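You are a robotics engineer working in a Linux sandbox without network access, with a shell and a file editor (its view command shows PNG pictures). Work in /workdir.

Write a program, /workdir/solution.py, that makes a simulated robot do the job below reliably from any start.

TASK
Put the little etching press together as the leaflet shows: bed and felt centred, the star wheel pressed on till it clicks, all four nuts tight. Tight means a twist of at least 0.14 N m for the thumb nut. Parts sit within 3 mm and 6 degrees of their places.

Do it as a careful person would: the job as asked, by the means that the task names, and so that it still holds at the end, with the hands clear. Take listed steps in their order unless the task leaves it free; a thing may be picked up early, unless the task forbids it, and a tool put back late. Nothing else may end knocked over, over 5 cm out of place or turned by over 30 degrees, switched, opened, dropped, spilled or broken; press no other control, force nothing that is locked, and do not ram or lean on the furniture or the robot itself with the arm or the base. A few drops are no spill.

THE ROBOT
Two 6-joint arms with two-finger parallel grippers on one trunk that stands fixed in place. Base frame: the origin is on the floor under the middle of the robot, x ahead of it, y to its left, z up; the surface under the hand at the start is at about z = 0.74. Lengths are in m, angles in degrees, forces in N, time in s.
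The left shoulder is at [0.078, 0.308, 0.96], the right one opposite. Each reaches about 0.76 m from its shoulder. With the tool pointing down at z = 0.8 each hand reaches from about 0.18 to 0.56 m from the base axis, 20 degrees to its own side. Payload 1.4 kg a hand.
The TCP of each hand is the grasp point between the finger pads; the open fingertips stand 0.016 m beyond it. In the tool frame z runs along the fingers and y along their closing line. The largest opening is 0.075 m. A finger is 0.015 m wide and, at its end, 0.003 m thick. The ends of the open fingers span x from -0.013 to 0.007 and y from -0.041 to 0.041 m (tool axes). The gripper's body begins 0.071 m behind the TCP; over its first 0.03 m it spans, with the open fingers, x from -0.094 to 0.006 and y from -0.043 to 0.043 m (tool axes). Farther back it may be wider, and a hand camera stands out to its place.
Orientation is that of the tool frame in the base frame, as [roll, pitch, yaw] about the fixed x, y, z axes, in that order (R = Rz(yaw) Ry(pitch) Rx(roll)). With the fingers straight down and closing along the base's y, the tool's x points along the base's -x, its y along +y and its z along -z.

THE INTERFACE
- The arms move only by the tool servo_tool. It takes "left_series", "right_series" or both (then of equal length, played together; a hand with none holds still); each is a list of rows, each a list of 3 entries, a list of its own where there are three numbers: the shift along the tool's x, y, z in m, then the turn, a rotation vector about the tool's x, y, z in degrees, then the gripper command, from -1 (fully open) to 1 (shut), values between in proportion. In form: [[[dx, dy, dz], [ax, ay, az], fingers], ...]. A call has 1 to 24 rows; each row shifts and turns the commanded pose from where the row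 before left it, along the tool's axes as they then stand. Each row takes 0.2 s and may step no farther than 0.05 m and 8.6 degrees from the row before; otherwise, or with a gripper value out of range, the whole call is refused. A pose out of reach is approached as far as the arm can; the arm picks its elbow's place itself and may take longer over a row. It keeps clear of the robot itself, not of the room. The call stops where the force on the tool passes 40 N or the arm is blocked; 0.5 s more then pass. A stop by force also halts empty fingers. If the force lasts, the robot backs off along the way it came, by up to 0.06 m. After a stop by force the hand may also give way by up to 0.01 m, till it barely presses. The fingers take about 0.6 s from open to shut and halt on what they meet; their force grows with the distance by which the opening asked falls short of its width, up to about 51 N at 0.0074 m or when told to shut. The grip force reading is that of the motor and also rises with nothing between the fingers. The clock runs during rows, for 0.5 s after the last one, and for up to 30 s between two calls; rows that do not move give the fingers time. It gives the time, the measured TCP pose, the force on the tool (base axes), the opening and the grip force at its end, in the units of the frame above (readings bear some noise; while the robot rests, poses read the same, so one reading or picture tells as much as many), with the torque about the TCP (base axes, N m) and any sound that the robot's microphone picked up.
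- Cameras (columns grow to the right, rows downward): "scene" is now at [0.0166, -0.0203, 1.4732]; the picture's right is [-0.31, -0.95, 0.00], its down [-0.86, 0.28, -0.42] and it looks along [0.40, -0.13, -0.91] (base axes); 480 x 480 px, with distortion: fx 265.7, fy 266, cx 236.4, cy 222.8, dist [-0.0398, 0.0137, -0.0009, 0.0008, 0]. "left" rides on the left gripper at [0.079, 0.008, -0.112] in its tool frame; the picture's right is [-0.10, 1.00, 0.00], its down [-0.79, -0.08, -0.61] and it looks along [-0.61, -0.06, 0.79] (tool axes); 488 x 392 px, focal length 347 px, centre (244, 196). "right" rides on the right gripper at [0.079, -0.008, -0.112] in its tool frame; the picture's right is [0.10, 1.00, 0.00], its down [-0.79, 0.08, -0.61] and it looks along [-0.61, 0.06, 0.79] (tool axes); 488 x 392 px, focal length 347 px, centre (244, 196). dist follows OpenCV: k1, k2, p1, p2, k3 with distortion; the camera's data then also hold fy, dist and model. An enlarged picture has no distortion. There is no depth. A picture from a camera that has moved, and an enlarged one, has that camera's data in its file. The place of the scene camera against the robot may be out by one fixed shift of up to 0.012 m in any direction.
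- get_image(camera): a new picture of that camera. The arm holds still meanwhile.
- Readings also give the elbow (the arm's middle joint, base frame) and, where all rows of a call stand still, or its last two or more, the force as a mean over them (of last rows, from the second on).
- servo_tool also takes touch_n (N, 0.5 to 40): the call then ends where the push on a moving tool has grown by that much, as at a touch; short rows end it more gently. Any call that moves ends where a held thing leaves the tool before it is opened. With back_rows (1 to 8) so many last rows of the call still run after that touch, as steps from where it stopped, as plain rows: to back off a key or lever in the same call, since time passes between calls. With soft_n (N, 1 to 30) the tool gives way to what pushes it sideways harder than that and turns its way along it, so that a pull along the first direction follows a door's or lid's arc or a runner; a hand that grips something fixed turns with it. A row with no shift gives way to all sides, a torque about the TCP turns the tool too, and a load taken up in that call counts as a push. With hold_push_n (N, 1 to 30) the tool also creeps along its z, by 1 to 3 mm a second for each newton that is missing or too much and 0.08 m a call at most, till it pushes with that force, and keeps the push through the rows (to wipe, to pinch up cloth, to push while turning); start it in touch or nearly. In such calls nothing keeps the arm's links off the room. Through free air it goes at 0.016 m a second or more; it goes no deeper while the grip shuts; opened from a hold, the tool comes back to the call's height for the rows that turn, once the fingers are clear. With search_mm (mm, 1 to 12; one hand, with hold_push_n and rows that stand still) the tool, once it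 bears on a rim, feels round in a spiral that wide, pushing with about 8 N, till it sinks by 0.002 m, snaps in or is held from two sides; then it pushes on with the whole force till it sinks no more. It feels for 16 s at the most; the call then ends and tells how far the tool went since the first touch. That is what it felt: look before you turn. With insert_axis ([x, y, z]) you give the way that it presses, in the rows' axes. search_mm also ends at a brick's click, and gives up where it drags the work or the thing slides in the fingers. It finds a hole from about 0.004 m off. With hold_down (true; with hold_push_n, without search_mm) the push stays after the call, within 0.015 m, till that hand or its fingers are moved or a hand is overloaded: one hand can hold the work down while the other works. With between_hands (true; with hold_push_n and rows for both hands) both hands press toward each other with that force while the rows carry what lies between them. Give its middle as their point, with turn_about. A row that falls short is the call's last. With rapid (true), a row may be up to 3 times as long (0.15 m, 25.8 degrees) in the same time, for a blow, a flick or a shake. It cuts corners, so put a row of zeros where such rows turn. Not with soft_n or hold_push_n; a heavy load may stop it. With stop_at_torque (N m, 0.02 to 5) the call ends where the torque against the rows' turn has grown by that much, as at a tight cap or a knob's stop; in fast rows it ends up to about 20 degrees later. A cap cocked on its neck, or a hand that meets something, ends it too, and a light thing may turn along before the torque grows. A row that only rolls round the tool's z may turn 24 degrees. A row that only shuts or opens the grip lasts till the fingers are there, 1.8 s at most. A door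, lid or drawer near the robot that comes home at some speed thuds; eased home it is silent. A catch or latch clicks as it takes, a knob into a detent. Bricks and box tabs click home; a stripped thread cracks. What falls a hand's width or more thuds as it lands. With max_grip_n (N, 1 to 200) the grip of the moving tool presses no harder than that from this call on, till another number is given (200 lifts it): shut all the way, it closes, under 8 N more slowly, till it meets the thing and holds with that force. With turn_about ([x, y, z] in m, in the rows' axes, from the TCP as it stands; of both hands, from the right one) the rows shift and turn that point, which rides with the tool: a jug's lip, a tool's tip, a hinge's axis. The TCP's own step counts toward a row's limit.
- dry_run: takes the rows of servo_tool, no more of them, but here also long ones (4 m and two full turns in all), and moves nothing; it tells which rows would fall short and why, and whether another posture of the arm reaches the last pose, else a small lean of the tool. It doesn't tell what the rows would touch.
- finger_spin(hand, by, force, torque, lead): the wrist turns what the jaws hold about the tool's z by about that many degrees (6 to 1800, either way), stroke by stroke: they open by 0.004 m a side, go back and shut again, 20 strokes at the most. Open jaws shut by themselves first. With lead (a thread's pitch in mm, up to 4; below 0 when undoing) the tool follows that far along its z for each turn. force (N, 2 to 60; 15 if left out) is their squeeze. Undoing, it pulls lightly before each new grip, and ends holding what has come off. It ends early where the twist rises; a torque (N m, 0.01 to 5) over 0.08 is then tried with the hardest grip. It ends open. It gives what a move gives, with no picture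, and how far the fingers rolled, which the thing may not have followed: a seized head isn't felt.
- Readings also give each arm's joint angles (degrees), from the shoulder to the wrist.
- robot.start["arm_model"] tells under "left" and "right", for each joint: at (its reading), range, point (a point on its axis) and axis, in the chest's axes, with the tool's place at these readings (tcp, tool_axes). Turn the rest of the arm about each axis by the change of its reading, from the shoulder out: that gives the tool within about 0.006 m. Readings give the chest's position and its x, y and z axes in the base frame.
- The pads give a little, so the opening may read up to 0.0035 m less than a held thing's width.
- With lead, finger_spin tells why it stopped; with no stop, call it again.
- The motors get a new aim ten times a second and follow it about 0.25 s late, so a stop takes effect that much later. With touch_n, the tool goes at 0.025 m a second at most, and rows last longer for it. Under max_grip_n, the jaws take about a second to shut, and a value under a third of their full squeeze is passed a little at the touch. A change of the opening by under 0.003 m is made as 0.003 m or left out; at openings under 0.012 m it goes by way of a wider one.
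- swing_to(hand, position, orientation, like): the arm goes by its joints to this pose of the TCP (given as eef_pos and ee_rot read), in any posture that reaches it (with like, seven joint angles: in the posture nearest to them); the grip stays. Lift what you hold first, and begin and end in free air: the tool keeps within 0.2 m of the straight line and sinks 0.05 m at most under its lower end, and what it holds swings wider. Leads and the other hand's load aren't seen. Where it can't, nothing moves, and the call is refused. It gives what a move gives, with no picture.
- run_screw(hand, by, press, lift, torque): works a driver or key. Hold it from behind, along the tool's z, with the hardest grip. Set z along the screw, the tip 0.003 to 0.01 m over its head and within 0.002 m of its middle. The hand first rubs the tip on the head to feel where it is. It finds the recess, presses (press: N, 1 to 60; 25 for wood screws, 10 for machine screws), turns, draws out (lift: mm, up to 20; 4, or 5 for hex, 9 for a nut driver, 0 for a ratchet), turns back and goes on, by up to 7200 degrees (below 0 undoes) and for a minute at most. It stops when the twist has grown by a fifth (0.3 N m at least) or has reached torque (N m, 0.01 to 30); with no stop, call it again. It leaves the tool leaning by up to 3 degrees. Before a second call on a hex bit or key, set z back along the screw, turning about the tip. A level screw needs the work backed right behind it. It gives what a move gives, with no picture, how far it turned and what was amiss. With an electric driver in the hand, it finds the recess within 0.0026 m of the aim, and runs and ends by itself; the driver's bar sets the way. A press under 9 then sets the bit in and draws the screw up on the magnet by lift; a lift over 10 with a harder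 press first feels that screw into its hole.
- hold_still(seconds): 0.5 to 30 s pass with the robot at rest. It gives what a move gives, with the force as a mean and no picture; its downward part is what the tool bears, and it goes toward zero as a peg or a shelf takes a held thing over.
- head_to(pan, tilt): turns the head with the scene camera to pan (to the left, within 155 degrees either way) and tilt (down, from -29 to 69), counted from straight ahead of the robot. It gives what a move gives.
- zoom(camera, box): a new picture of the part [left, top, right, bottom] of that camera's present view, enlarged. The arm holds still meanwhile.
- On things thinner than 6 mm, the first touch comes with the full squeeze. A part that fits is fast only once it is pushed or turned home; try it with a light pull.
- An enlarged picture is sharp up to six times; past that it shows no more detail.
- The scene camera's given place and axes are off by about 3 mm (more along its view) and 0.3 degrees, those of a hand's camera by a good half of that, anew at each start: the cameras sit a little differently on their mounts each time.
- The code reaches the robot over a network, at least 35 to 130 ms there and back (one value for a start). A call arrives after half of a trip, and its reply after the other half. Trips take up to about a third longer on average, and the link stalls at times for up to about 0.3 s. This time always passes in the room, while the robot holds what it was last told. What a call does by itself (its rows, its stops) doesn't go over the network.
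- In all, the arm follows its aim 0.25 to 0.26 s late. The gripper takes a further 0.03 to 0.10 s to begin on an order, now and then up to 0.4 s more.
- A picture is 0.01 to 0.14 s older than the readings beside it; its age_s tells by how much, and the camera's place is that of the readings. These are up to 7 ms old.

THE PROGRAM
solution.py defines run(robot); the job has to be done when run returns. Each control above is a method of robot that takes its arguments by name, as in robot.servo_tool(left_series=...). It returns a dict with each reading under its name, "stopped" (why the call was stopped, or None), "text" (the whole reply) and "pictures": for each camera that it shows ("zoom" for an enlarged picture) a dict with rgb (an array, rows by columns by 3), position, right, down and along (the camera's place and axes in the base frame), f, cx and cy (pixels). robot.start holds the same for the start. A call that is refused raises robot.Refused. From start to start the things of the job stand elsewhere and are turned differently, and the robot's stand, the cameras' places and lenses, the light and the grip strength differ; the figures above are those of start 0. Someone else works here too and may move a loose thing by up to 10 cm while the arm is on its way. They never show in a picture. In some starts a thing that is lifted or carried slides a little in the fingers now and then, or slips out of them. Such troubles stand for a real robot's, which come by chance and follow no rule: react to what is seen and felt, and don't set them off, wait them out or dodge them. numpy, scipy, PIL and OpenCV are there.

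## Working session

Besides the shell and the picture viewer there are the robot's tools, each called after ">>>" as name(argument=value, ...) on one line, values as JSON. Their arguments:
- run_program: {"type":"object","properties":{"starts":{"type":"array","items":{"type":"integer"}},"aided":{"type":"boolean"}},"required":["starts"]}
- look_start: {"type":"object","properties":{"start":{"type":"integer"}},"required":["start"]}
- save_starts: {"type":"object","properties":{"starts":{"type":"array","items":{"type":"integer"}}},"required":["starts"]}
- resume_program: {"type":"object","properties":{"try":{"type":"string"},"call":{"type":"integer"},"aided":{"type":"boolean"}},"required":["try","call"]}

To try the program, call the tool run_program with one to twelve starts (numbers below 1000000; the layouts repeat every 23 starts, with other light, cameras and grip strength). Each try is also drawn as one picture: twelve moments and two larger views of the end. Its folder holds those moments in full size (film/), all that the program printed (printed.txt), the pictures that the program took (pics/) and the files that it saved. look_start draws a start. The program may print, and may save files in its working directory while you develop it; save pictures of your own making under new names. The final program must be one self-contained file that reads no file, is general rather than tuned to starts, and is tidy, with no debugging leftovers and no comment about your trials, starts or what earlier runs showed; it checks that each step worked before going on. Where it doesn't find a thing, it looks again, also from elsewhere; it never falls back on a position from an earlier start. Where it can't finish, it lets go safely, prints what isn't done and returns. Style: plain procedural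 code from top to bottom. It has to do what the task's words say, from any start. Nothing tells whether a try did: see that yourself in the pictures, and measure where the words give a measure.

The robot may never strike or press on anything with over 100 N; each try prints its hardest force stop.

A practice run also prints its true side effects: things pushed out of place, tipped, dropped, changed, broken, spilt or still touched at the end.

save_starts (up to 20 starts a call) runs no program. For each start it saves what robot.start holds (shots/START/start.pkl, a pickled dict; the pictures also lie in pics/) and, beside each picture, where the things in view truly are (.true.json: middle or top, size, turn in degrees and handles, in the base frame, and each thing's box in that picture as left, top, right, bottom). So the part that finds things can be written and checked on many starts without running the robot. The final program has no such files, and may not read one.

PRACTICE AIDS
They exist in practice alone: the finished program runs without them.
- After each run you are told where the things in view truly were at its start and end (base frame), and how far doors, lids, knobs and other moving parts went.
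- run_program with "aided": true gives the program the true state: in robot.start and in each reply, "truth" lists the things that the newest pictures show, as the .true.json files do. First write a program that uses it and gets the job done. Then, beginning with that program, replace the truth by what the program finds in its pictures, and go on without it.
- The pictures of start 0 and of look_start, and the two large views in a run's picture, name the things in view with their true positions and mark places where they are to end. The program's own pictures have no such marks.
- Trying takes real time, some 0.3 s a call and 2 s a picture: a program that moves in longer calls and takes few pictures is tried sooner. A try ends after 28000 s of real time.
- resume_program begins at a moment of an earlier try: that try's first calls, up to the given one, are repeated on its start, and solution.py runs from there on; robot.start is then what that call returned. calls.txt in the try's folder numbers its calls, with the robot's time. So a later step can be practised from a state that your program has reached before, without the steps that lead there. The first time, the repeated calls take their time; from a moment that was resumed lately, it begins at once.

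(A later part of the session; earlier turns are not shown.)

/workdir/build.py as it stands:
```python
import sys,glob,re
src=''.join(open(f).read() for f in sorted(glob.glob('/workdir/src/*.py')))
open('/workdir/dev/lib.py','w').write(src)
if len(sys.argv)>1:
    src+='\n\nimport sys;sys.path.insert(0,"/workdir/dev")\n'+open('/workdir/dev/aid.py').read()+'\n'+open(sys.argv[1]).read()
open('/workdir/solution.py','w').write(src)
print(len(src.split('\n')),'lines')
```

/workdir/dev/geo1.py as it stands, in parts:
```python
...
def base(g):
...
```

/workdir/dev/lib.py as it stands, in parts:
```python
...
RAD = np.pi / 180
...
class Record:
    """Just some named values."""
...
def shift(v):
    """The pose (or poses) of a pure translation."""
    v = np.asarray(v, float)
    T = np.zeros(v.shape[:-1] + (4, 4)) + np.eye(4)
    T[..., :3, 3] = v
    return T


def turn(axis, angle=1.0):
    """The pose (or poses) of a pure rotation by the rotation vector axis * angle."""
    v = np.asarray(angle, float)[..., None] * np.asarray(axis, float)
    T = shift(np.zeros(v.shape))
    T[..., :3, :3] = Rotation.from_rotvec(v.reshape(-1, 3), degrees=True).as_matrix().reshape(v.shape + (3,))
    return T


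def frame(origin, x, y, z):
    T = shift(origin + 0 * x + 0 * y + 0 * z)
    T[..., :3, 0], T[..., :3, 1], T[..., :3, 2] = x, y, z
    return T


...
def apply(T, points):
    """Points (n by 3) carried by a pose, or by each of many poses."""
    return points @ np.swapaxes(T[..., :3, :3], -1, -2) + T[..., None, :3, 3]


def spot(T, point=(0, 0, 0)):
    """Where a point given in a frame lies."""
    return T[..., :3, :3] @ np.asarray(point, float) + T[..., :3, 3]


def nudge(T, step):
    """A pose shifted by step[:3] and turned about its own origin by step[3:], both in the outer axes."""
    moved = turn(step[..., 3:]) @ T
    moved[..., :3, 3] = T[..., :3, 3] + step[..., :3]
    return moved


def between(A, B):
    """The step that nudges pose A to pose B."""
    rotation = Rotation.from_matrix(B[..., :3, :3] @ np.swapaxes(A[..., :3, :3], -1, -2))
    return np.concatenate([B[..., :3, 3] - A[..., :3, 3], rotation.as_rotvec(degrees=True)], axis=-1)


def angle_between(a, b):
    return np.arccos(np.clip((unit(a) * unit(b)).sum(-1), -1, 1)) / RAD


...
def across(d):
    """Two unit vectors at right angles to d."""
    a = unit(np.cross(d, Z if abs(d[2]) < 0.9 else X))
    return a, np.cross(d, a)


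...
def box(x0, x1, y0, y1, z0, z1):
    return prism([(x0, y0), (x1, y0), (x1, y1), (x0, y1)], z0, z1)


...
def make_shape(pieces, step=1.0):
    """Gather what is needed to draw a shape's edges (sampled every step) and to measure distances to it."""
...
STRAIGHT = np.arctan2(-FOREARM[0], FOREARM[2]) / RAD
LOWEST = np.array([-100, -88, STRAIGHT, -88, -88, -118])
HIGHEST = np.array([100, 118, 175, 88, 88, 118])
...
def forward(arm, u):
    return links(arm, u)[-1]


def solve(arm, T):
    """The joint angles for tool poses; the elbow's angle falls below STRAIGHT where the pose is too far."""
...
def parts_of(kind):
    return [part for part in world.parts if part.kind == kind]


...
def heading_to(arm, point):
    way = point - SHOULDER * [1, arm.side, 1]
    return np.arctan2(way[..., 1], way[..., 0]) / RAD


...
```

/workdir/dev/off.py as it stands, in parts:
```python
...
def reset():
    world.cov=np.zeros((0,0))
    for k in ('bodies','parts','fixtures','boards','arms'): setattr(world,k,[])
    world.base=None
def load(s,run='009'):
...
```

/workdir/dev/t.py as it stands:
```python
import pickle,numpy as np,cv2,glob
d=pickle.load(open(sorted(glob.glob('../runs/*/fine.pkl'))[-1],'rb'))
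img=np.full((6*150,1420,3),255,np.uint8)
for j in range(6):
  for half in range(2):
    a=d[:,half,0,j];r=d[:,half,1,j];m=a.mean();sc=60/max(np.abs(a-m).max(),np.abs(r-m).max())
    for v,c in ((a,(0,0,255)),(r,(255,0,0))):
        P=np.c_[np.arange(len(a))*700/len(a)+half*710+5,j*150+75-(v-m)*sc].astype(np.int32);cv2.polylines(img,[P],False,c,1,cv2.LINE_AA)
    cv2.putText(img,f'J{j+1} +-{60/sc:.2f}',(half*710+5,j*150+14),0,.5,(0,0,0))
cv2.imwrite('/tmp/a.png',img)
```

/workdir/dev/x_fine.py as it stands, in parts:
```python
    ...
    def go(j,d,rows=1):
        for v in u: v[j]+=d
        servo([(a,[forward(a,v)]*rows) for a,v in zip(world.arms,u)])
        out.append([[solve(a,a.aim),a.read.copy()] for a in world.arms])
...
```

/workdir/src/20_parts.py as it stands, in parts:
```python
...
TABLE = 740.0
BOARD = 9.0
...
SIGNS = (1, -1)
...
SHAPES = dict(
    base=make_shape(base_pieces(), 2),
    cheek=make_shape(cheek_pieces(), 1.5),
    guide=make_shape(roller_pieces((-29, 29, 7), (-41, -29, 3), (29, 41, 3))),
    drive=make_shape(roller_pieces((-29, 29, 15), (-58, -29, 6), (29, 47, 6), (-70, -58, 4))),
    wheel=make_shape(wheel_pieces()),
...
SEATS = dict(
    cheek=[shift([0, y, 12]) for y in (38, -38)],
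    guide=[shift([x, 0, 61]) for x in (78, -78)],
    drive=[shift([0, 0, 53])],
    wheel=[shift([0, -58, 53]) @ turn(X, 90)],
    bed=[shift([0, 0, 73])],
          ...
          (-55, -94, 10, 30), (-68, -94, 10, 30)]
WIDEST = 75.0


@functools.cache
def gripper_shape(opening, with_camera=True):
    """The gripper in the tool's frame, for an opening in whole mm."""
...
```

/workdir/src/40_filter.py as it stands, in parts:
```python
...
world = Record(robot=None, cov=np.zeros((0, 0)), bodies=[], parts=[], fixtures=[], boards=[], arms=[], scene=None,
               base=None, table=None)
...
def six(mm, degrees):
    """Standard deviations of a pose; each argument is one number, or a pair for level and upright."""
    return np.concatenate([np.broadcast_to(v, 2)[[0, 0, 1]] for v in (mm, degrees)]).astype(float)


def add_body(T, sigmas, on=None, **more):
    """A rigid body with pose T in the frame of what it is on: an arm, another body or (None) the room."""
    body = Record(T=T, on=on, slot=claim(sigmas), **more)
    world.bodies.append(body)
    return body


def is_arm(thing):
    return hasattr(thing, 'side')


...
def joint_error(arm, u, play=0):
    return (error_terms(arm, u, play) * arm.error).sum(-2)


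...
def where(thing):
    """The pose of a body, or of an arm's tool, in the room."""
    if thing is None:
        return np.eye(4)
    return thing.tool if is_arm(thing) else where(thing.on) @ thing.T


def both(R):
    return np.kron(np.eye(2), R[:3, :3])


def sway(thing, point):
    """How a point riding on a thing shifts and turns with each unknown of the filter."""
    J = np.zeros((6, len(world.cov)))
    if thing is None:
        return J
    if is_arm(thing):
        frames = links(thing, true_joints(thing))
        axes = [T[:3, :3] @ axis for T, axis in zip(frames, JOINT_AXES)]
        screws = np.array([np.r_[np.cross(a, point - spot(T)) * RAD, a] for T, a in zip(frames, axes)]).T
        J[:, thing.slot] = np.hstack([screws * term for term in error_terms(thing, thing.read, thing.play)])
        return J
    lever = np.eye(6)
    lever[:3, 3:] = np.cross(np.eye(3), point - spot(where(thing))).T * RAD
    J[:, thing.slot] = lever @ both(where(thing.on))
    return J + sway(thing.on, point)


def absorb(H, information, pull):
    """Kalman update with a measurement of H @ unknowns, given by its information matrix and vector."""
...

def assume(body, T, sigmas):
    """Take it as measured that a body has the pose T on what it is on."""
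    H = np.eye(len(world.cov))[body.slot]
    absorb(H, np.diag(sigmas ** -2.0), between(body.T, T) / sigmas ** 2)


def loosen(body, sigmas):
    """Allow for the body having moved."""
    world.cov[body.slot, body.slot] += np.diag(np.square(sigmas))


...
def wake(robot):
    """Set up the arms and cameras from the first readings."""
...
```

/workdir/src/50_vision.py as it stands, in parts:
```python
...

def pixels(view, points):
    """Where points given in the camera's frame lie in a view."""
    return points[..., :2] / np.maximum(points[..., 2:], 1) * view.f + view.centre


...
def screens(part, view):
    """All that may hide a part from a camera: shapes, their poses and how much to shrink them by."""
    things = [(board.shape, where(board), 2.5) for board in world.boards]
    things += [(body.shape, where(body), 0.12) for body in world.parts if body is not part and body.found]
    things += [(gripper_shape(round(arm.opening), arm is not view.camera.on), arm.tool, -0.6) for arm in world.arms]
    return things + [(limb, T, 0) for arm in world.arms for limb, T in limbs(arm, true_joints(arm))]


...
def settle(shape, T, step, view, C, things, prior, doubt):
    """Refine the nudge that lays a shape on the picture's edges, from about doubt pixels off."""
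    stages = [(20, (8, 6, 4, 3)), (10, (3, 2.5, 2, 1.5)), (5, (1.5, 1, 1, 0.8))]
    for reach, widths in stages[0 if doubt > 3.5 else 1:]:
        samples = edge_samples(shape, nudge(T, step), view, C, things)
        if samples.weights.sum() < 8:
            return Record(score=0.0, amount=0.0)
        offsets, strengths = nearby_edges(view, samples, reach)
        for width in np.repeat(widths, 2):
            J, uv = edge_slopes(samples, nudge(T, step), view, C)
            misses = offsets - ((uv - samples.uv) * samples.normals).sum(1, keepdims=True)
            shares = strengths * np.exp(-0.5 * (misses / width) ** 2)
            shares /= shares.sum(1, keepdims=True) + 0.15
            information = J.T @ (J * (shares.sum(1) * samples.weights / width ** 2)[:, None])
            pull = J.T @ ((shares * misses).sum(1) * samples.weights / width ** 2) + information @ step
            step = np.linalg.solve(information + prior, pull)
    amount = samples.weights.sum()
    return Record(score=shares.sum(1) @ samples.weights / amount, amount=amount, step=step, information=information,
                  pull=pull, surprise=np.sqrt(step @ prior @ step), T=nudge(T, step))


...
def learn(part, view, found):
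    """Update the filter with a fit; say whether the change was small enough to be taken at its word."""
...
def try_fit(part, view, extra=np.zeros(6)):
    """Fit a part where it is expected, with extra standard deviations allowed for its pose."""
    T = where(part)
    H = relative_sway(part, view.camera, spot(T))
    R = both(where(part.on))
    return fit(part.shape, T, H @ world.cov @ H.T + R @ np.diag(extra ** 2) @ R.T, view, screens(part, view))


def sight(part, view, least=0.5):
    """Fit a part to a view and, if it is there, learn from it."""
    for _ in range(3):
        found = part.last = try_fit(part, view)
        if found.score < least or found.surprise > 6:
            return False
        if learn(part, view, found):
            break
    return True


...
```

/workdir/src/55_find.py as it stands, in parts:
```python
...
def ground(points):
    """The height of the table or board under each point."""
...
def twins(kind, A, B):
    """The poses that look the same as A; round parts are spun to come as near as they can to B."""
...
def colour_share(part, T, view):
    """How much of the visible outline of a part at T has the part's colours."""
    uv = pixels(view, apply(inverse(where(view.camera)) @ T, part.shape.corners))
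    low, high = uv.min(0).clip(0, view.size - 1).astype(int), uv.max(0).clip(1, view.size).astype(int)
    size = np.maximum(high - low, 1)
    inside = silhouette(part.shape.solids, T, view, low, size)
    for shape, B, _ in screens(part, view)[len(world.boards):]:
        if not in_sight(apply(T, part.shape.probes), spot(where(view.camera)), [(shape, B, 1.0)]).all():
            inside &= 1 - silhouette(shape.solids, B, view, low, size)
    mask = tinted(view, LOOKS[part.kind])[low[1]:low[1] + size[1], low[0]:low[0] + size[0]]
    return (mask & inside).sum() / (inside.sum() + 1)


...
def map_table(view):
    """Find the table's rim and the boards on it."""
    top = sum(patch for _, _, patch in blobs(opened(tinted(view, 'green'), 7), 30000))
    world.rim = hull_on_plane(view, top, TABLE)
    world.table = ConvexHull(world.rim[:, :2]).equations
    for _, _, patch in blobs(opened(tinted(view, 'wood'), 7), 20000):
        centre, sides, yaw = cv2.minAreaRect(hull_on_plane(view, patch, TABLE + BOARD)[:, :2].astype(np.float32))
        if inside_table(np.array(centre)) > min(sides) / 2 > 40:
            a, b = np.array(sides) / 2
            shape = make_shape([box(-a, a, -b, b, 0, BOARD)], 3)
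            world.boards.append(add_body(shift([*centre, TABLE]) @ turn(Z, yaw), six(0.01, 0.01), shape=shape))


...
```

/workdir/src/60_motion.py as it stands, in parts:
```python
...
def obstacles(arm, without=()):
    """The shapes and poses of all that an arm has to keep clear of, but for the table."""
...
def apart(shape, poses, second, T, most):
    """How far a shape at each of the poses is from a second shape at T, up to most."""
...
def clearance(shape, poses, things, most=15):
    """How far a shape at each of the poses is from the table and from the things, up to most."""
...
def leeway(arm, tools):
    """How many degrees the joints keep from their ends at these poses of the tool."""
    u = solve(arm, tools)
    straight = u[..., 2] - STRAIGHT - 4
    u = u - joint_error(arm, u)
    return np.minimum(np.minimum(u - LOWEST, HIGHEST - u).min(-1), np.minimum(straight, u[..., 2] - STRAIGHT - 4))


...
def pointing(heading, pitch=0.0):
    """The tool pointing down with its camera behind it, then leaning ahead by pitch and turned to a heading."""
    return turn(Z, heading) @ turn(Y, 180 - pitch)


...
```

>>> run_program(starts=[3], aided=true)

```text
start 3: the program ran to its end; ended at 120 s after 141 calls; force stops 0; side effects: none; picture: runs/013_start3/film.png
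truly, at the start (base frame, m): press base middle [0.511, 0.103, 0.817], turned -76.0 degrees; side cheek middle [0.655, 0.42, 0.805], turned -90.0 degrees; pressure block middle [0.507, 0.426, 0.763], turned -23.0 degrees; bridge bar middle [0.575, 0.42, 0.762], turned -90.0 degrees; guide roller middle [0.5, 0.33, 0.756], turned -90.0 degrees; side cheek middle [0.655, 0.31, 0.805], turned -90.0 degrees; pressure block middle [0.36, 0.406, 0.751], turned -105.0 degrees; bridge bar middle [0.575, 0.31, 0.762], turned -90.0 degrees; guide roller middle [0.5, 0.278, 0.756], turned -90.0 degrees; long drive roller middle [0.464, -0.073, 0.764], turned -92.0 degrees; press bed middle [0.646, -0.157, 0.762], turned -92.0 degrees; press felt middle [0.563, -0.185, 0.759], turned -92.0 degrees; star wheel middle [0.452, -0.222, 0.765], turned -47.0 degrees; thumb nut middle [0.484, 0.494, 0.751], turned 176.0 degrees; thumb nut middle [0.38, 0.492, 0.752], turned -126.0 degrees; thumb nut middle [0.466, 0.447, 0.756], turned -1.0 degrees
truly, at the end (base frame, m): press base middle [0.511, 0.103, 0.817], turned -76.0 degrees; side cheek middle [0.655, 0.42, 0.805], turned -90.0 degrees; pressure block middle [0.507, 0.426, 0.763], turned -23.0 degrees; bridge bar middle [0.575, 0.42, 0.762], turned -90.0 degrees; guide roller middle [0.5, 0.33, 0.756], turned -90.0 degrees; side cheek middle [0.655, 0.31, 0.805], turned -90.0 degrees; pressure block middle [0.36, 0.406, 0.751], turned -105.0 degrees; bridge bar middle [0.575, 0.31, 0.762], turned -90.0 degrees; guide roller middle [0.5, 0.278, 0.756], turned -90.0 degrees; long drive roller middle [0.464, -0.073, 0.764], turned -92.0 degrees; black top roller middle [0.474, -0.135, 0.764], turned -92.0 degrees; press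 bed middle [0.646, -0.157, 0.762], turned -92.0 degrees; press felt middle [0.563, -0.185, 0.759], turned -92.0 degrees; star wheel middle [0.452, -0.222, 0.765], turned -47.0 degrees; thumb nut middle [0.484, 0.494, 0.751], turned 176.0 degrees; thumb nut middle [0.38, 0.492, 0.752], turned -126.0 degrees
```

```bash
cd /workdir/dev; python3 t.py
```

```text
(no output)
```

View /tmp/a.png

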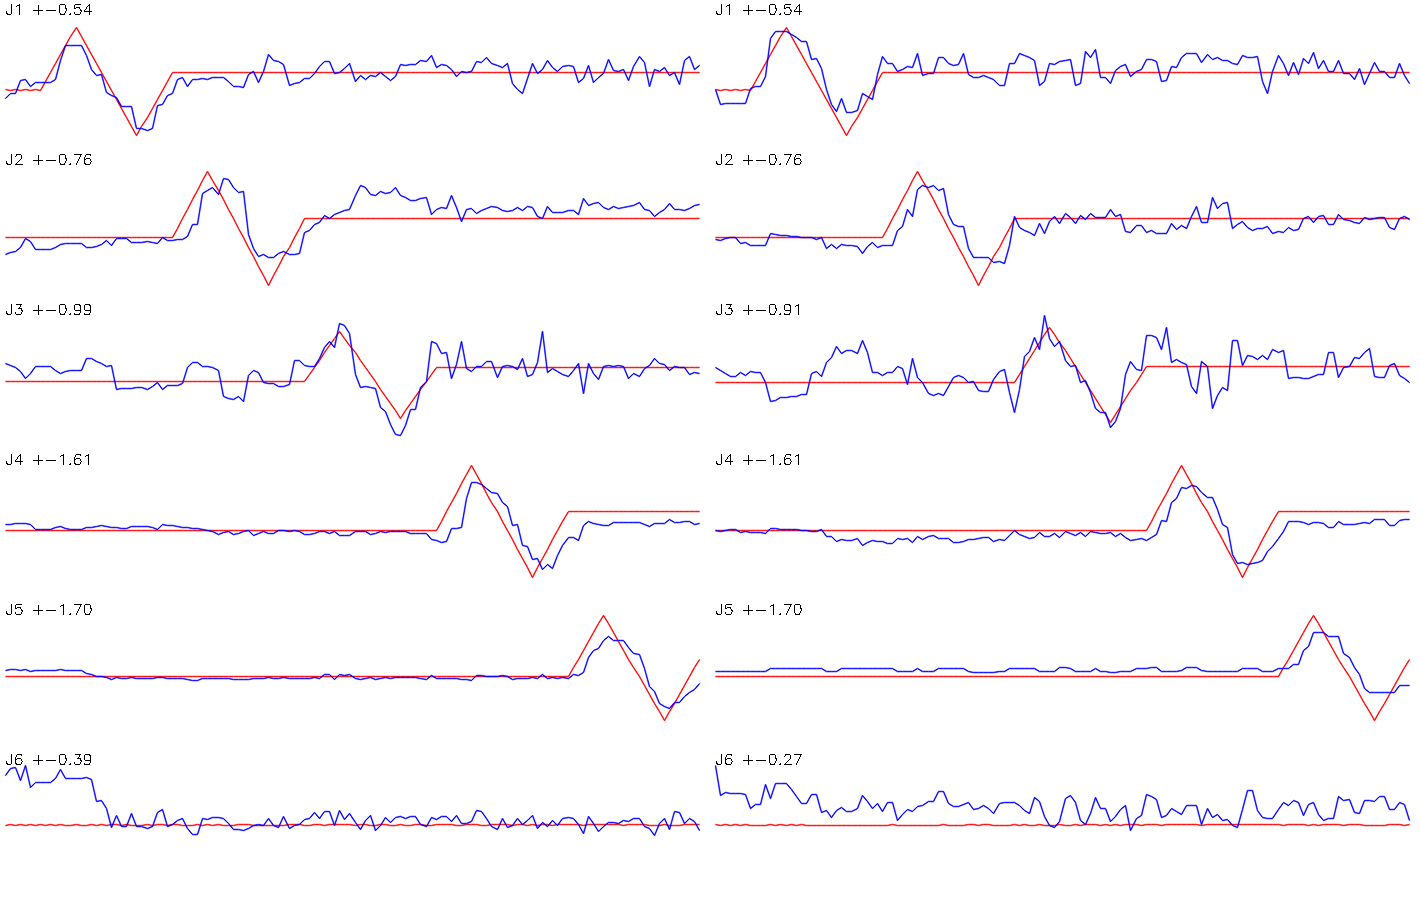

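```bash
cd /workdir; python3 - <<'E'
s=open('src/40_filter.py').read()
s=s.replace('''def assume(body, T, sigmas):
    """Take it as measured that a body has the pose T on what it is on."""
    H = np.eye(len(world.cov))[body.slot]
    absorb(H, np.diag(sigmas ** -2.0), between(body.T, T) / sigmas ** 2)


def loosen(body, sigmas):
    """Allow for the body having moved."""
    world.cov[body.slot, body.slot] += np.diag(np.square(sigmas))
''','''def spread(body, sigmas):
    """The covariance of a body's pose if it shifts, and turns about its middle or the fingers, by sigmas."""
    pivot = PINCH if is_arm(body.on) else spot(body.T, (body.shape.low + body.shape.high) / 2)
    L = lever(spot(body.T) - pivot) * sigmas
    return L @ L.T


def assume(body, T, sigmas):
    """Take it as measured that a body has the pose T on what it is on."""
    information = np.linalg.inv(spread(body, sigmas))
    absorb(np.eye(len(world.cov))[body.slot], information, information @ between(body.T, T))


def loosen(body, sigmas):
    """Allow for the body having moved."""
    world.cov[body.slot, body.slot] += spread(body, sigmas)
''')
s=s.replace('''    lever = np.eye(6)
    lever[:3, 3:] = np.cross(np.eye(3), point - spot(where(thing))).T * RAD
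    J[:, thing.slot] = lever @ both(where(thing.on))
''','''    J[:, thing.slot] = lever(point - spot(where(thing))) @ both(where(thing.on))
''')
s=s.replace('''def sway(thing, point):''','''def lever(offset):
    """How a point at an offset shifts and turns with a nudge."""
    L = np.eye(6)
    L[:3, 3:] = np.cross(np.eye(3), offset).T * RAD
    return L


def sway(thing, point):''')
open('src/40_filter.py','w').write(s)

s=open('src/20_parts.py').read()
s=s.replace("WIDEST = 75.0\n","WIDEST = 75.0\nPINCH = np.array([-2, 0, 8.])\n")
open('src/20_parts.py','w').write(s)

s=open('src/50_vision.py').read()
s=s.replace("R @ np.diag(extra ** 2) @ R.T","R @ spread(part, extra) @ R.T")
s=s.replace('''    """Fit a part to a view and, if it is there, learn from it."""
    for _ in range(3):
        found = part.last = try_fit(part, view)
        if found.score < least or found.surprise > 6:
            return False
        if learn(part, view, found):
            break
    return True
''','''    """Fit a part to a view and, if it is there or has moved just a little, learn from it."""
    found = try_fit(part, view)
    if found.amount and (found.score < 0.74 or found.surprise > 3.5):
        slack = six(3, 8) if is_arm(part.on) else six((6, 1.5), (2, 8)) if part.on is None else six(2.5, 4)
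        moved = try_fit(part, view, slack)
        if moved.score > max(least + 0.08, found.score + (0.05 if found.surprise < 3.5 else -0.01)):
            loosen(part, slack)
            found = moved
    part.last = found
    if found.score < least or found.surprise > 6:
        return False
    for _ in range(2):
        if found.score < least or learn(part, view, found):
            break
        found = try_fit(part, view)
    return True
''')
s=s.replace("return Record(score=0.0, amount=0.0)","return NOTHING").replace('''def pixels(view, points):''','''NOTHING = Record(score=0.0, amount=0.0, surprise=0.0)


def pixels(view, points):''')
s=s.replace("""    things = [(board.shape, where(board), 2.5) for board in world.boards]""","""    things = [(board.shape, where(board), 2.5) for board in world.boards if board is not part]""")
open('src/50_vision.py','w').write(s)

s=open('src/55_find.py').read()
s=s.replace('''            a, b = np.array(sides) / 2
            shape = make_shape([box(-a, a, -b, b, 0, BOARD)], 3)
            world.boards.append(add_body(shift([*centre, TABLE]) @ turn(Z, yaw), six(0.01, 0.01), shape=shape))
''','''            a, b = np.round(np.array(sides) / 20) * 10
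            board = add_body(shift([*centre, TABLE]) @ turn(Z, yaw), six((15, 0.2), (0.05, 1.5)), kind='board',
                             shape=make_shape([box(-a, a, -b, b, 0, BOARD)], 4))
            world.boards.append(board)
            sight(board, view, 0.35)
''')
s=s.replace("    for shape, B, _ in screens(part, view)[len(world.boards):]:","    for shape, B, _ in screens(part, view)[len(world.boards):]:")
open('src/55_find.py','w').write(s)

s=open('src/60_motion.py').read()
s=s.replace('''    u = solve(arm, tools)
    straight = u[..., 2] - STRAIGHT - 4
    u = u - joint_error(arm, u)
    return np.minimum(np.minimum(u - LOWEST, HIGHEST - u).min(-1), np.minimum(straight, u[..., 2] - STRAIGHT - 4))
''','''    u = solve(arm, tools)
    read = u - arm.error[0]
    bend = np.minimum(u, read)[..., 2] - STRAIGHT
    return np.minimum(np.minimum(read - LOWEST, HIGHEST - read).min(-1), (bend - 10) / 2)
''')
open('src/60_motion.py','w').write(s)
E
cat > src/70_grasp.py <<'E'


# ---------------------------------------------------------------- choosing grasps

# How far above its place a part is free of the press, and from what heights it may be let go.
ENTRY = dict(cheek=143, guide=10, drive=86, bed=56, felt=46, top=41, block=20, bridge=23, nut=0, wheel=12)
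DROPS = dict(drive=(0, 14, 18, 22, 26, 32), top=(0, 3, 6), felt=(0, 2, 4), bed=(0, 2), block=(0, 3, 6))


def level_axes(axis, step):
    a = across(axis)[0]
    return turn(axis, np.arange(0, 180, step))[:, :3, :3] @ a


def sites(kind):
    """Where a part may be pinched: the middle, the closing line, the width and how much that is to be avoided."""
    if kind == 'base':
        return [([0, 38 * s, z], X, 61.2, z / 30) for s in SIGNS for z in (60, 80, 100, 125)]
    if kind == 'cheek':
        return ([([22.75 * s, 0, z], X, 32.5, 0) for s in SIGNS for z in (104, 98)]
                + [([18 * s, 0, z], Y, 16, 1) for s in SIGNS for z in (100, 60)] + [([0, 0, 22], Y, 16, 2)])
    if kind in ('guide', 'top', 'drive'):
        return [([0, y, 0], axis, 14 if kind == 'guide' else 30, abs(y) / 10)
                for y in (0, 8, -8) for axis in level_axes(Y, 10)]
    if kind == 'wheel':
        return [([0, 0, z], axis, 22, abs(z - 26) / 3) for z in (28, 26, 23, 6) for axis in level_axes(Z, 45)]
    if kind in ('bed', 'felt'):
        half = SHAPES[kind].high[1]
        return [([x, 0, 0], turn(Z, yaw)[:3, 1], 2 * half / np.cos(yaw * RAD) + 14 * abs(np.tan(yaw * RAD)),
                 abs(x) / 30 + abs(yaw) / 2) for x in (0, 50, -50, 56, -56) for yaw in (0, 10, -10, 20, -20)]
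    if kind == 'bridge':
        return ([([x, 0, z], Y, 16, abs(x) / 8 + abs(z) / 2) for x in (0, 12, -12) for z in (0, 2, -2)]
                + [([0, y, 0], Z, 10, 1) for y in (0, 4, -4)])
    if kind == 'block':
        return [([x, 0, z], Y, 23, abs(x) / 4 + abs(z - 6) / 6) for x in (0, 4, -4) for z in (9, 5, 0)] + \
               [([0, y, z], X, 20, 2) for y in (0, 9, -9) for z in (10, 5, 0)] + [([0, 0, 0], Z, 28, 1)]
    return [([0, 0, z], axis, 23.2, abs(z) / 3) for z in (0, 3, -3)
            for axis in turn(Z, np.arange(15, 180, 30))[:, :3, 0]] + [([0, 0, 0], Z, 14, 1)]


@functools.cache
def grasps(kind):
    """The poses of the tool in a part's frame with which it can be held, their widths and their costs."""
    poses, widths, costs = [], [], []
    for centre, axis, width, cost in sites(kind):
        a = across(axis)[0]
        around = frame(np.array(centre, float), a, axis, np.cross(a, axis)) @ turn(Y, np.arange(0, 360, 10))
        around = np.concatenate([around, around @ turn(Z, 180)])
        for depth, shallowness in ((14, 4), (12, 1.2), (8, 0), (2, 0.2)):
            tools = around @ shift([0.4 * (16 - depth) - 1, 0, -depth])
            free = apart(gripper_shape(round(width + 6)), tools, SHAPES[kind], np.eye(4), 3) > 1.8
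            poses.append(tools[free])
            widths += [width] * free.sum()
            costs += [cost + shallowness] * free.sum()
    return Record(poses=np.concatenate(poses), widths=np.array(widths), costs=np.array(costs))


def symmetries(kind):
    """All turns of a part after which it sits in its place just as well."""
    if kind in ('guide', 'top', 'drive'):
        spins = turn(Y, np.arange(0, 360, 10))
        return spins if kind == 'drive' else np.concatenate([spins, turn(Z, 180) @ spins])
    if kind in ('nut', 'wheel'):
        spins = turn(Z, np.arange(0, 360, 15))
        return spins if kind == 'wheel' else np.concatenate([spins, turn(X, 180) @ spins])
    return twins(kind, np.eye(4), None)


def way_out(kind):
    """The direction in which a part comes off the press, in the base's frame."""
    return -Y if kind == 'wheel' else Z


def reach_cost(arm, tools, moves):
    """A cost for tool poses (infinite if they are out of reach) that also have to be reached after the moves."""
    margin = leeway(arm, tools)
    near = margin > 2
    for move in moves:
        margin[near] = np.minimum(margin[near], leeway(arm, shift(move) @ tools[near]))
    lean = angle_between(tools[..., :3, 2], -Z)
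    return np.where((margin > 2) & (lean < 85), 0.03 * (16 - margin).clip(0) ** 2 + (lean / 35) ** 2, np.inf)


def room_cost(tools, widths, things, moves):
    """A cost for how near the open gripper comes to things at these poses and after the moves."""
    cost = np.zeros(len(tools))
    for width in np.unique(widths.round()):
        some = np.flatnonzero(widths.round() == width)
        shape = gripper_shape(int(min(width + 7, WIDEST)))
        room = clearance(shape, tools[some], things, 7)
        for move in moves:
            free = room > 1
            room[free] = np.minimum(room[free], clearance(shape, shift(move) @ tools[some[free]], things, 7))
        cost[some] = np.where(room > 1, 0.25 * (7 - room) ** 2, np.inf)
    return cost


def cheapest(costs, count):
    """The indices of so many of the least finite costs."""
    order = np.argsort(costs, kind='stable')[:count]
    return order[np.isfinite(costs[order])]


def pick_costs(arm, part, T, costs, count=250):
    """These costs of the grasps with that of taking a part from the pose T added; few are looked at closely."""
    options = grasps(part.kind)
    tools = T @ options.poses
    costs = costs + reach_cost(arm, tools, [35 * Z])
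    result = np.full(len(costs), np.inf)
    things, above = obstacles(arm, [part]), clearance_above_ground(tools, options.widths)
    for batch in np.array_split(cheapest(np.where(above > 1, costs + 0.25 * (7 - above).clip(0) ** 2, np.inf), 4 * count), 4):
        result[batch] = costs[batch] + room_cost(tools[batch], options.widths[batch], things, [15 * Z, 35 * Z])
        if np.isfinite(result).sum() > count / 5:
            break
    return result


def clearance_above_ground(tools, widths):
    """How high the fingertips are above the table or a board."""
    tips = np.array([[[x, s * (width / 2 + 5), 16] for x in (-5, 7) for s in SIGNS] for width in widths])
    tips = tips @ np.swapaxes(tools[:, :3, :3], 1, 2) + tools[:, None, :3, 3]
    return (tips[..., 2] - ground(tips)).min(1)


def seat_options(arm, part, seat, holds, widths, costs, count=300):
    """The best ways to bring a part, held in one of these ways, to its seat: costs, holds, poses and drops."""
    B = where(world.base)
    out, things = B[:3, :3] @ way_out(part.kind), obstacles(arm, [part])
    seats = seat @ symmetries(part.kind)
    tools = (B @ seats)[:, None] @ holds
    tools, (which, hold) = tools.reshape(-1, 4, 4), np.indices(tools.shape[:2]).reshape(2, -1)
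    rough = np.full(len(tools), np.inf)
    downward = tools[:, 2, 2] < -0.08
    entry = ENTRY[part.kind] + 15
    rough[downward] = costs[hold[downward]] + reach_cost(arm, tools[downward], [entry * out])
    options = []
    for batch in np.array_split(cheapest(rough, 8 * count), 8):
        for drop in DROPS.get(part.kind, [0]):
            room = room_cost(shift(drop * out) @ tools[batch], widths[hold[batch]], things,
                             [(entry - drop) * share * out for share in (0.3, 0.65, 1)])
            options += [Record(cost=rough[i] + extra + drop / 2, arm=arm, hold=hold[i], seat=seats[which[i]], drop=drop)
                        for i, extra in zip(batch, room) if extra < np.inf]
            batch = batch[room > 1]
        if len(options) > count / 10:
            break
    return sorted(options, key=lambda option: option.cost)


def direct_plan(part, seat, T, shunned=0):
    """The best arm and grasp to take a part from the pose T straight to its seat, or None."""
    options, found = grasps(part.kind), []
    B = where(world.base)
    for arm in world.arms:
        costs = options.costs + shunned + reach_cost(arm, T @ options.poses, [])
        near = np.flatnonzero(np.isfinite(costs))
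        tools = (B @ seat @ symmetries(part.kind))[:, None] @ options.poses[near]
        far_end = np.full(len(costs), np.inf)
        far_end[near] = reach_cost(arm, tools, []).min(0) if len(near) else 0
        costs = pick_costs(arm, part, T, options.costs + shunned + far_end)
        good = np.flatnonzero(np.isfinite(costs))
        if len(good):
            for option in seat_options(arm, part, seat, options.poses[good], options.widths[good],
                                       costs[good] - far_end[good])[:1]:
                option.hold = good[option.hold]
                found.append(option)
    return min(found, key=lambda option: option.cost, default=None)
E
python3 build.py; cd dev; cat > plan.py <<'E'
from off import *
from col import truth_pose
import json,glob
STAND={0:(0,0),1:(0,50),7:(50,50),13:(50,100),10:(100,100),2:(100,150),16:(150,150),4:(100,200),3:(100,250)}
def scene(s,ref=0):
    reset();st=pickle.load(open('/workdir/shots/0/start.pkl','rb'))
    class R: start=st
    wake(R)
    for a in world.arms:
        a.read=solve(a,shift([200,500*a.side,1010])@pointing(40*a.side,10));a.tool=forward(a,a.read)
    d=np.r_[STAND[s],0];world.d=d
    for c in ((440,110),(445,-410)): world.boards.append(add_body(shift(np.r_[c,TABLE]+d),six(1,1),shape=make_shape([box(-150,150,-120,120,0,9)],4)))
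    world.fixtures.append(Record(shape=make_shape([box(630,1000,-420,30,740,1020)],50),T=shift(d),on=None))
    def P(k,x,y,z,yaw):
        p=add_body(shift(np.r_[x,y,z]+d)@turn(Z,yaw),six(1,1),kind=k,shape=SHAPES[k],found=True);world.parts.append(p);return p
    world.base=P('base',330,-100,740,0)
    for y in (60,170): P('cheek',555,y,749,90)
    for y in (28,80): P('guide',400,y,756,90)
    P('drive',382,-327,764,-90);P('wheel',335,-480,749,45);P('bed',555,-412,762,90);P('felt',472,-438,759.5,90);P('top',385,-389,764,90)
    P('block',381,218,763,144);P('block',395,140,763,90)
    for y in (60,170): P('bridge',475,y,762,90)
    for x,y in ((297,223),(295,171),(438,120),(330,60)): P('nut',x,y,756,0)
if __name__=='__main__':
  yaw=float(sys.argv[1])
  for s in map(int,sys.argv[2:]):
    scene(s);d=world.d;world.base.T=shift([330+d[0],np.clip(0,d[1]-195,d[1]-75),740])@turn(Z,yaw);o=[];t0=time.time()
    for kind in ('cheek','guide','drive','wheel','bed','felt','top','block','bridge','nut'):
        seats=sorted(SEATS[kind],key=lambda S:S[1,3])
        for p,seat in zip(parts_of(kind),seats):
            t1=time.time();c=direct_plan(p,seat,where(p))
            if c:
                G=grasps(kind).poses[c.hold];t=where(p)@G;t2=where(world.base)@c.seat@G
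                o.append(f"{kind} {c.arm.name[0]} c{c.cost:.0f} lean{angle_between(t[:3,2],-Z):.0f}/{angle_between(t2[:3,2],-Z):.0f}"+(f" drop{c.drop}" if c.drop else '')+(f" w{grasps(kind).widths[c.hold]:.0f}" if kind in('bed','felt','cheek','block') else '')+f" {time.time()-t1:.0f}s")
            else: o.append(kind+' NONE')
            p.T=where(world.base)@seat
    print(s,STAND[s],' | '.join(o),flush=True)
E
timeout 550 python3 plan.py 0 0 16 3
```

```text
1565 lines
0 (0, 0) cheek l c2 lean30/30 w32 1s | cheek l c1 lean20/20 w32 0s | guide r c6 lean0/10 1s | guide l c5 lean0/10 1s | drive r c27 lean10/61 drop32 3s | wheel r c3 lean50/40 1s | bed r c3 lean0/0 w56 1s | felt r c10 lean0/0 w54 1s | top r c5 lean10/22 drop3 2s | block l c3 lean20/20 w23 1s | block l c2 lean0/0 w23 1s | bridge l c9 lean20/20 1s | bridge l c8 lean10/10 0s | nut l c5 lean30/30 1s | nut r c4 lean10/10 1s | nut l c3 lean0/0 0s | nut l c3 lean0/0 1s
16 (150, 150) cheek NONE | cheek l c4 lean50/50 w32 0s | guide NONE | guide l c8 lean10/14 0s | drive r c27 lean10/61 drop32 1s | wheel r c3 lean50/40 0s | bed NONE | felt NONE | top r c5 lean10/22 drop3 1s | block l c4 lean30/30 w23 0s | block l c3 lean20/20 drop3 w23 0s | bridge NONE | bridge NONE | nut l c6 lean40/40 0s | nut l c7 lean10/10 0s | nut l c8 lean20/20 0s | nut l c4 lean0/0 0s
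3 (100, 250) cheek l c3 lean40/40 w32 0s | cheek l c3 lean40/40 w32 0s | guide l c15 lean10/14 0s | guide l c5 lean0/10 0s | drive r c27 lean10/61 drop32 1s | wheel r c4 lean30/60 0s | bed NONE | felt r c16 lean30/30 w54 0s | top r c5 lean10/22 drop3 1s | block l c2 lean10/10 w23 0s | block l c2 lean0/0 w23 0s | bridge l c10 lean10/10 0s | bridge l c11 lean30/30 0s | nut l c3 lean20/20 0s | nut l c3 lean0/0 0s | nut l c3 lean0/0 0s | nut l c3 lean0/0 0s
```

```bash
cd /workdir; python3 - <<'E'
s=open('src/70_grasp.py').read()
s=s.replace("""                + [([0, y, 0], Z, 10, 1) for y in (0, 4, -4)])""","""                + [([0, 0, 0], turn(X, a)[:3, 1], 18.5, abs(a) / 2) for a in (12, -12, 22, -22)]
                + [([0, y, 0], Z, 10, 1) for y in (0, 4, -4)])""")
open('src/70_grasp.py','w').write(s)
E
python3 build.py; cd dev; cat > plan2.py <<'E'
from plan import *
def pulled(p,deg,arm=65):
    p.T=p.T@shift([-arm,0,0])@turn(Z,deg)@shift([arm,0,0])
for s in map(int,sys.argv[1:]):
  for yaw in (15,0,-20,-45,-70,-90):
    scene(s);d=world.d;R=turn(Z,yaw);ext=np.abs(apply(R,SHAPES['base'].corners)).max(0)
    world.base.T=shift([245-20+ext[0]+d[0],np.clip(0,d[1]-290+max(ext[1],80)+12,d[1]-10-12-ext[1]),740])@R;o=[];t0=time.time()
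    if d[0]>0: pulled(parts_of('bed')[0],16)
    if d[0]>100: pulled(parts_of('felt')[0],14,45)
    for kind in ('cheek','guide','drive','wheel','bed','felt','top','block','bridge'):
        seats=sorted(SEATS[kind],key=lambda S:S[1,3])
        for p,seat in zip(parts_of(kind),seats):
            c=direct_plan(p,seat,where(p))
            o.append(f"{kind[:3]} "+(f"{c.arm.name[0]}{c.cost:.0f}" if c else '--'))
            p.T=where(world.base)@seat
    lw=[max(leeway(a,shift(spot(where(world.base)@S)+[0,0,10])@pointing(heading_to(a,spot(where(world.base)@S))+np.array([0,90.]))).min() for a in world.arms) for S in SEATS['nut']]
    print(s,yaw,spot(world.base.T)[:2].round(),' '.join(o),np.round(lw),flush=True)
E
(timeout 570 python3 plan2.py 16 0 10 > /tmp/p1.txt &  timeout 570 python3 plan2.py 3 4 7 > /tmp/p2.txt; wait); cat /tmp/p1.txt /tmp/p2.txt
```

```text
1566 lines
16 15 [489.   0.] che -- che l4 gui -- gui l8 dri r27 whe r3 bed -- fel -- top r5 blo l5 blo l3 bri -- bri -- [-49. -68. -20. -26.]
16 0 [480.   0.] che -- che l4 gui -- gui l8 dri r27 whe r3 bed -- fel -- top r5 blo l4 blo l3 bri -- bri -- [-52. -52. -16. -16.]
16 -20 [491.   0.] che -- che -- gui -- gui l8 dri r27 whe r4 bed -- fel -- top r5 blo l3 blo l3 bri -- bri -- [-72. -46. -29. -21.]
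16 -45 [485.   0.] che -- che -- gui -- gui l8 dri r29 whe r4 bed -- fel -- top r5 blo l3 blo l4 bri -- bri -- [-81. -29. -38. -21.]
16 -70 [458.   0.] che l4 che -- gui -- gui l8 dri r27 whe r4 bed -- fel -- top r5 blo l2 blo l3 bri -- bri -- [-59.  -0. -36.  -0.]
16 -90 [427.   0.] che l4 che -- gui -- gui l8 dri r27 whe r4 bed -- fel -- top r5 blo l2 blo l4 bri -- bri -- [-28.  11. -28.  11.]
0 15 [339. -97.] che l3 che l1 gui r5 gui l6 dri r28 whe r3 bed r3 fel r10 top r5 blo l4 blo l1 bri r9 bri l7 [19. 22. 25. 28.]
0 0 [330. -74.] che l2 che l1 gui r6 gui l5 dri r27 whe r3 bed r3 fel r10 top r5 blo l3 blo l1 bri l8 bri l8 [17. 23. 23. 28.]
0 -20 [ 341. -105.] che l3 che l3 gui r5 gui l5 dri r27 whe r4 bed r3 fel r10 top r5 blo l3 blo l2 bri l9 bri l8 [18. 26. 23. 29.]
0 -45 [ 335. -132.] che r4 che l4 gui r5 gui l5 dri r27 whe r5 bed r3 fel r10 top r5 blo l3 blo l3 bri l9 bri l8 [22. 29. 23. 30.]
0 -70 [ 308. -138.] che l5 che l4 gui r5 gui l5 dri r27 whe -- bed r3 fel r10 top r5 blo l3 blo l3 bri l8 bri l8 [26. 31. 25. 30.]
0 -90 [ 277. -127.] che l5 che l3 gui r5 gui l5 dri r27 whe -- bed r3 fel r10 top r5 blo l2 blo l3 bri l8 bri l8 [29. 31. 26. 30.]
10 15 [439.   0.] che l3 che l3 gui -- gui l5 dri r27 whe r3 bed -- fel -- top r5 blo l3 blo l2 bri l11 bri l10 [-17. -35.   8.   5.]
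10 0 [430.   0.] che l3 che l3 gui -- gui l5 dri r27 whe r3 bed -- fel -- top r5 blo l3 blo l2 bri l11 bri l10 [-20. -20.   9.   9.]
10 -20 [441.  -5.] che -- che -- gui -- gui l5 dri r27 whe r4 bed -- fel r18 top r5 blo l3 blo l2 bri l11 bri l11 [-40. -13.   2.   8.]
10 -45 [435. -32.] che -- che -- gui -- gui l5 dri r27 whe r4 bed -- fel r16 top r5 blo l3 blo l3 bri l11 bri l10 [-40.  10. -20.  12.]
10 -70 [408. -38.] che l5 che l3 gui -- gui l5 dri r27 whe r4 bed -- fel r16 top r5 blo l2 blo l3 bri l11 bri l10 [-12.  18. -21.  15.]
10 -90 [377. -27.] che l3 che l3 gui -- gui l5 dri r27 whe r4 bed -- fel r20 top r5 blo l2 blo l3 bri l11 bri l11 [  9.  21. -11.  15.]
3 15 [439.  52.] che l3 che l3 gui l14 gui l5 dri r27 whe r4 bed -- fel r16 top r5 blo l3 blo l1 bri l11 bri l11 [  4. -37.  15. -12.]
3 0 [430.  52.] che l3 che l3 gui l15 gui l5 dri r27 whe r4 bed -- fel r16 top r5 blo l2 blo l2 bri l10 bri l11 [  2. -30.  16.   4.]
3 -20 [441.  55.] che l10 che -- gui -- gui l5 dri r27 whe r4 bed -- fel r11 top r5 blo l2 blo l2 bri l10 bri l11 [-18. -29.  13.   8.]
3 -45 [435.  82.] che -- che l5 gui -- gui l5 dri l30 whe r4 bed -- fel -- top r8 blo l2 blo l2 bri l10 bri l11 [-16.   1.  13.  17.]
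3 -70 [408.  88.] che l3 che l3 gui l10 gui l5 dri r27 whe r4 bed -- fel r12 top r5 blo l2 blo l2 bri l10 bri l11 [ 0. 15. 14. 22.]
3 -90 [377.  77.] che l3 che l3 gui l7 gui l5 dri r27 whe r4 bed -- fel r16 top r5 blo l1 blo l1 bri l8 bri l11 [ 8. 20. 15. 25.]
4 15 [439.   2.] che l3 che l3 gui -- gui l5 dri r27 whe r4 bed -- fel -- top r5 blo l3 blo l2 bri l12 bri l10 [-16. -35.   8.   5.]
4 0 [430.   2.] che l3 che l3 gui -- gui l5 dri r27 whe r4 bed -- fel r17 top r5 blo l3 blo l2 bri l10 bri l10 [-19. -21.  10.   9.]
4 -20 [441.   5.] che -- che -- gui -- gui l5 dri r27 whe r4 bed -- fel r13 top r5 blo l3 blo l2 bri l10 bri l10 [-36. -17.   5.   6.]
4 -45 [435.  32.] che -- che -- gui -- gui l5 dri r30 whe r4 bed -- fel -- top r5 blo l2 blo l2 bri l10 bri l10 [-34. -12.   6.  10.]
4 -70 [408.  38.] che l3 che l3 gui l15 gui l5 dri r27 whe r4 bed -- fel r11 top r5 blo l2 blo l2 bri l10 bri l10 [-23.   7.   8.  18.]
4 -90 [377.  27.] che l3 che l3 gui l10 gui l5 dri r27 whe r4 bed -- fel -- top r5 blo l1 blo l2 bri l8 bri l10 [-11.  15.   9.  21.]
7 15 [389. -47.] che l3 che l1 gui l13 gui l5 dri r27 whe r3 bed -- fel r15 top r5 blo l3 blo l2 bri l8 bri l8 [-2. 10. 15. 20.]
7 0 [380. -24.] che l3 che l1 gui r12 gui l5 dri r27 whe r3 bed -- fel r15 top r5 blo l3 blo l2 bri l8 bri l8 [ 2. 12. 15. 20.]
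7 -20 [391. -55.] che l3 che l4 gui r12 gui l5 dri r27 whe r4 bed -- fel r10 top r5 blo l3 blo l2 bri l8 bri l8 [-5. 17. 10. 22.]
7 -45 [385. -82.] che r7 che -- gui r12 gui l5 dri r27 whe r5 bed -- fel r10 top r5 blo l3 blo l3 bri l8 bri l8 [ 8. 22. 11. 24.]
7 -70 [358. -88.] che r8 che -- gui r12 gui l5 dri r27 whe r9 bed -- fel r10 top r5 blo l2 blo l3 bri l8 bri l8 [17. 27. 14. 25.]
7 -90 [327. -77.] che l2 che l2 gui r12 gui l5 dri r27 whe -- bed -- fel r10 top r5 blo l2 blo l3 bri l8 bri l8 [22. 28. 17. 25.]
```

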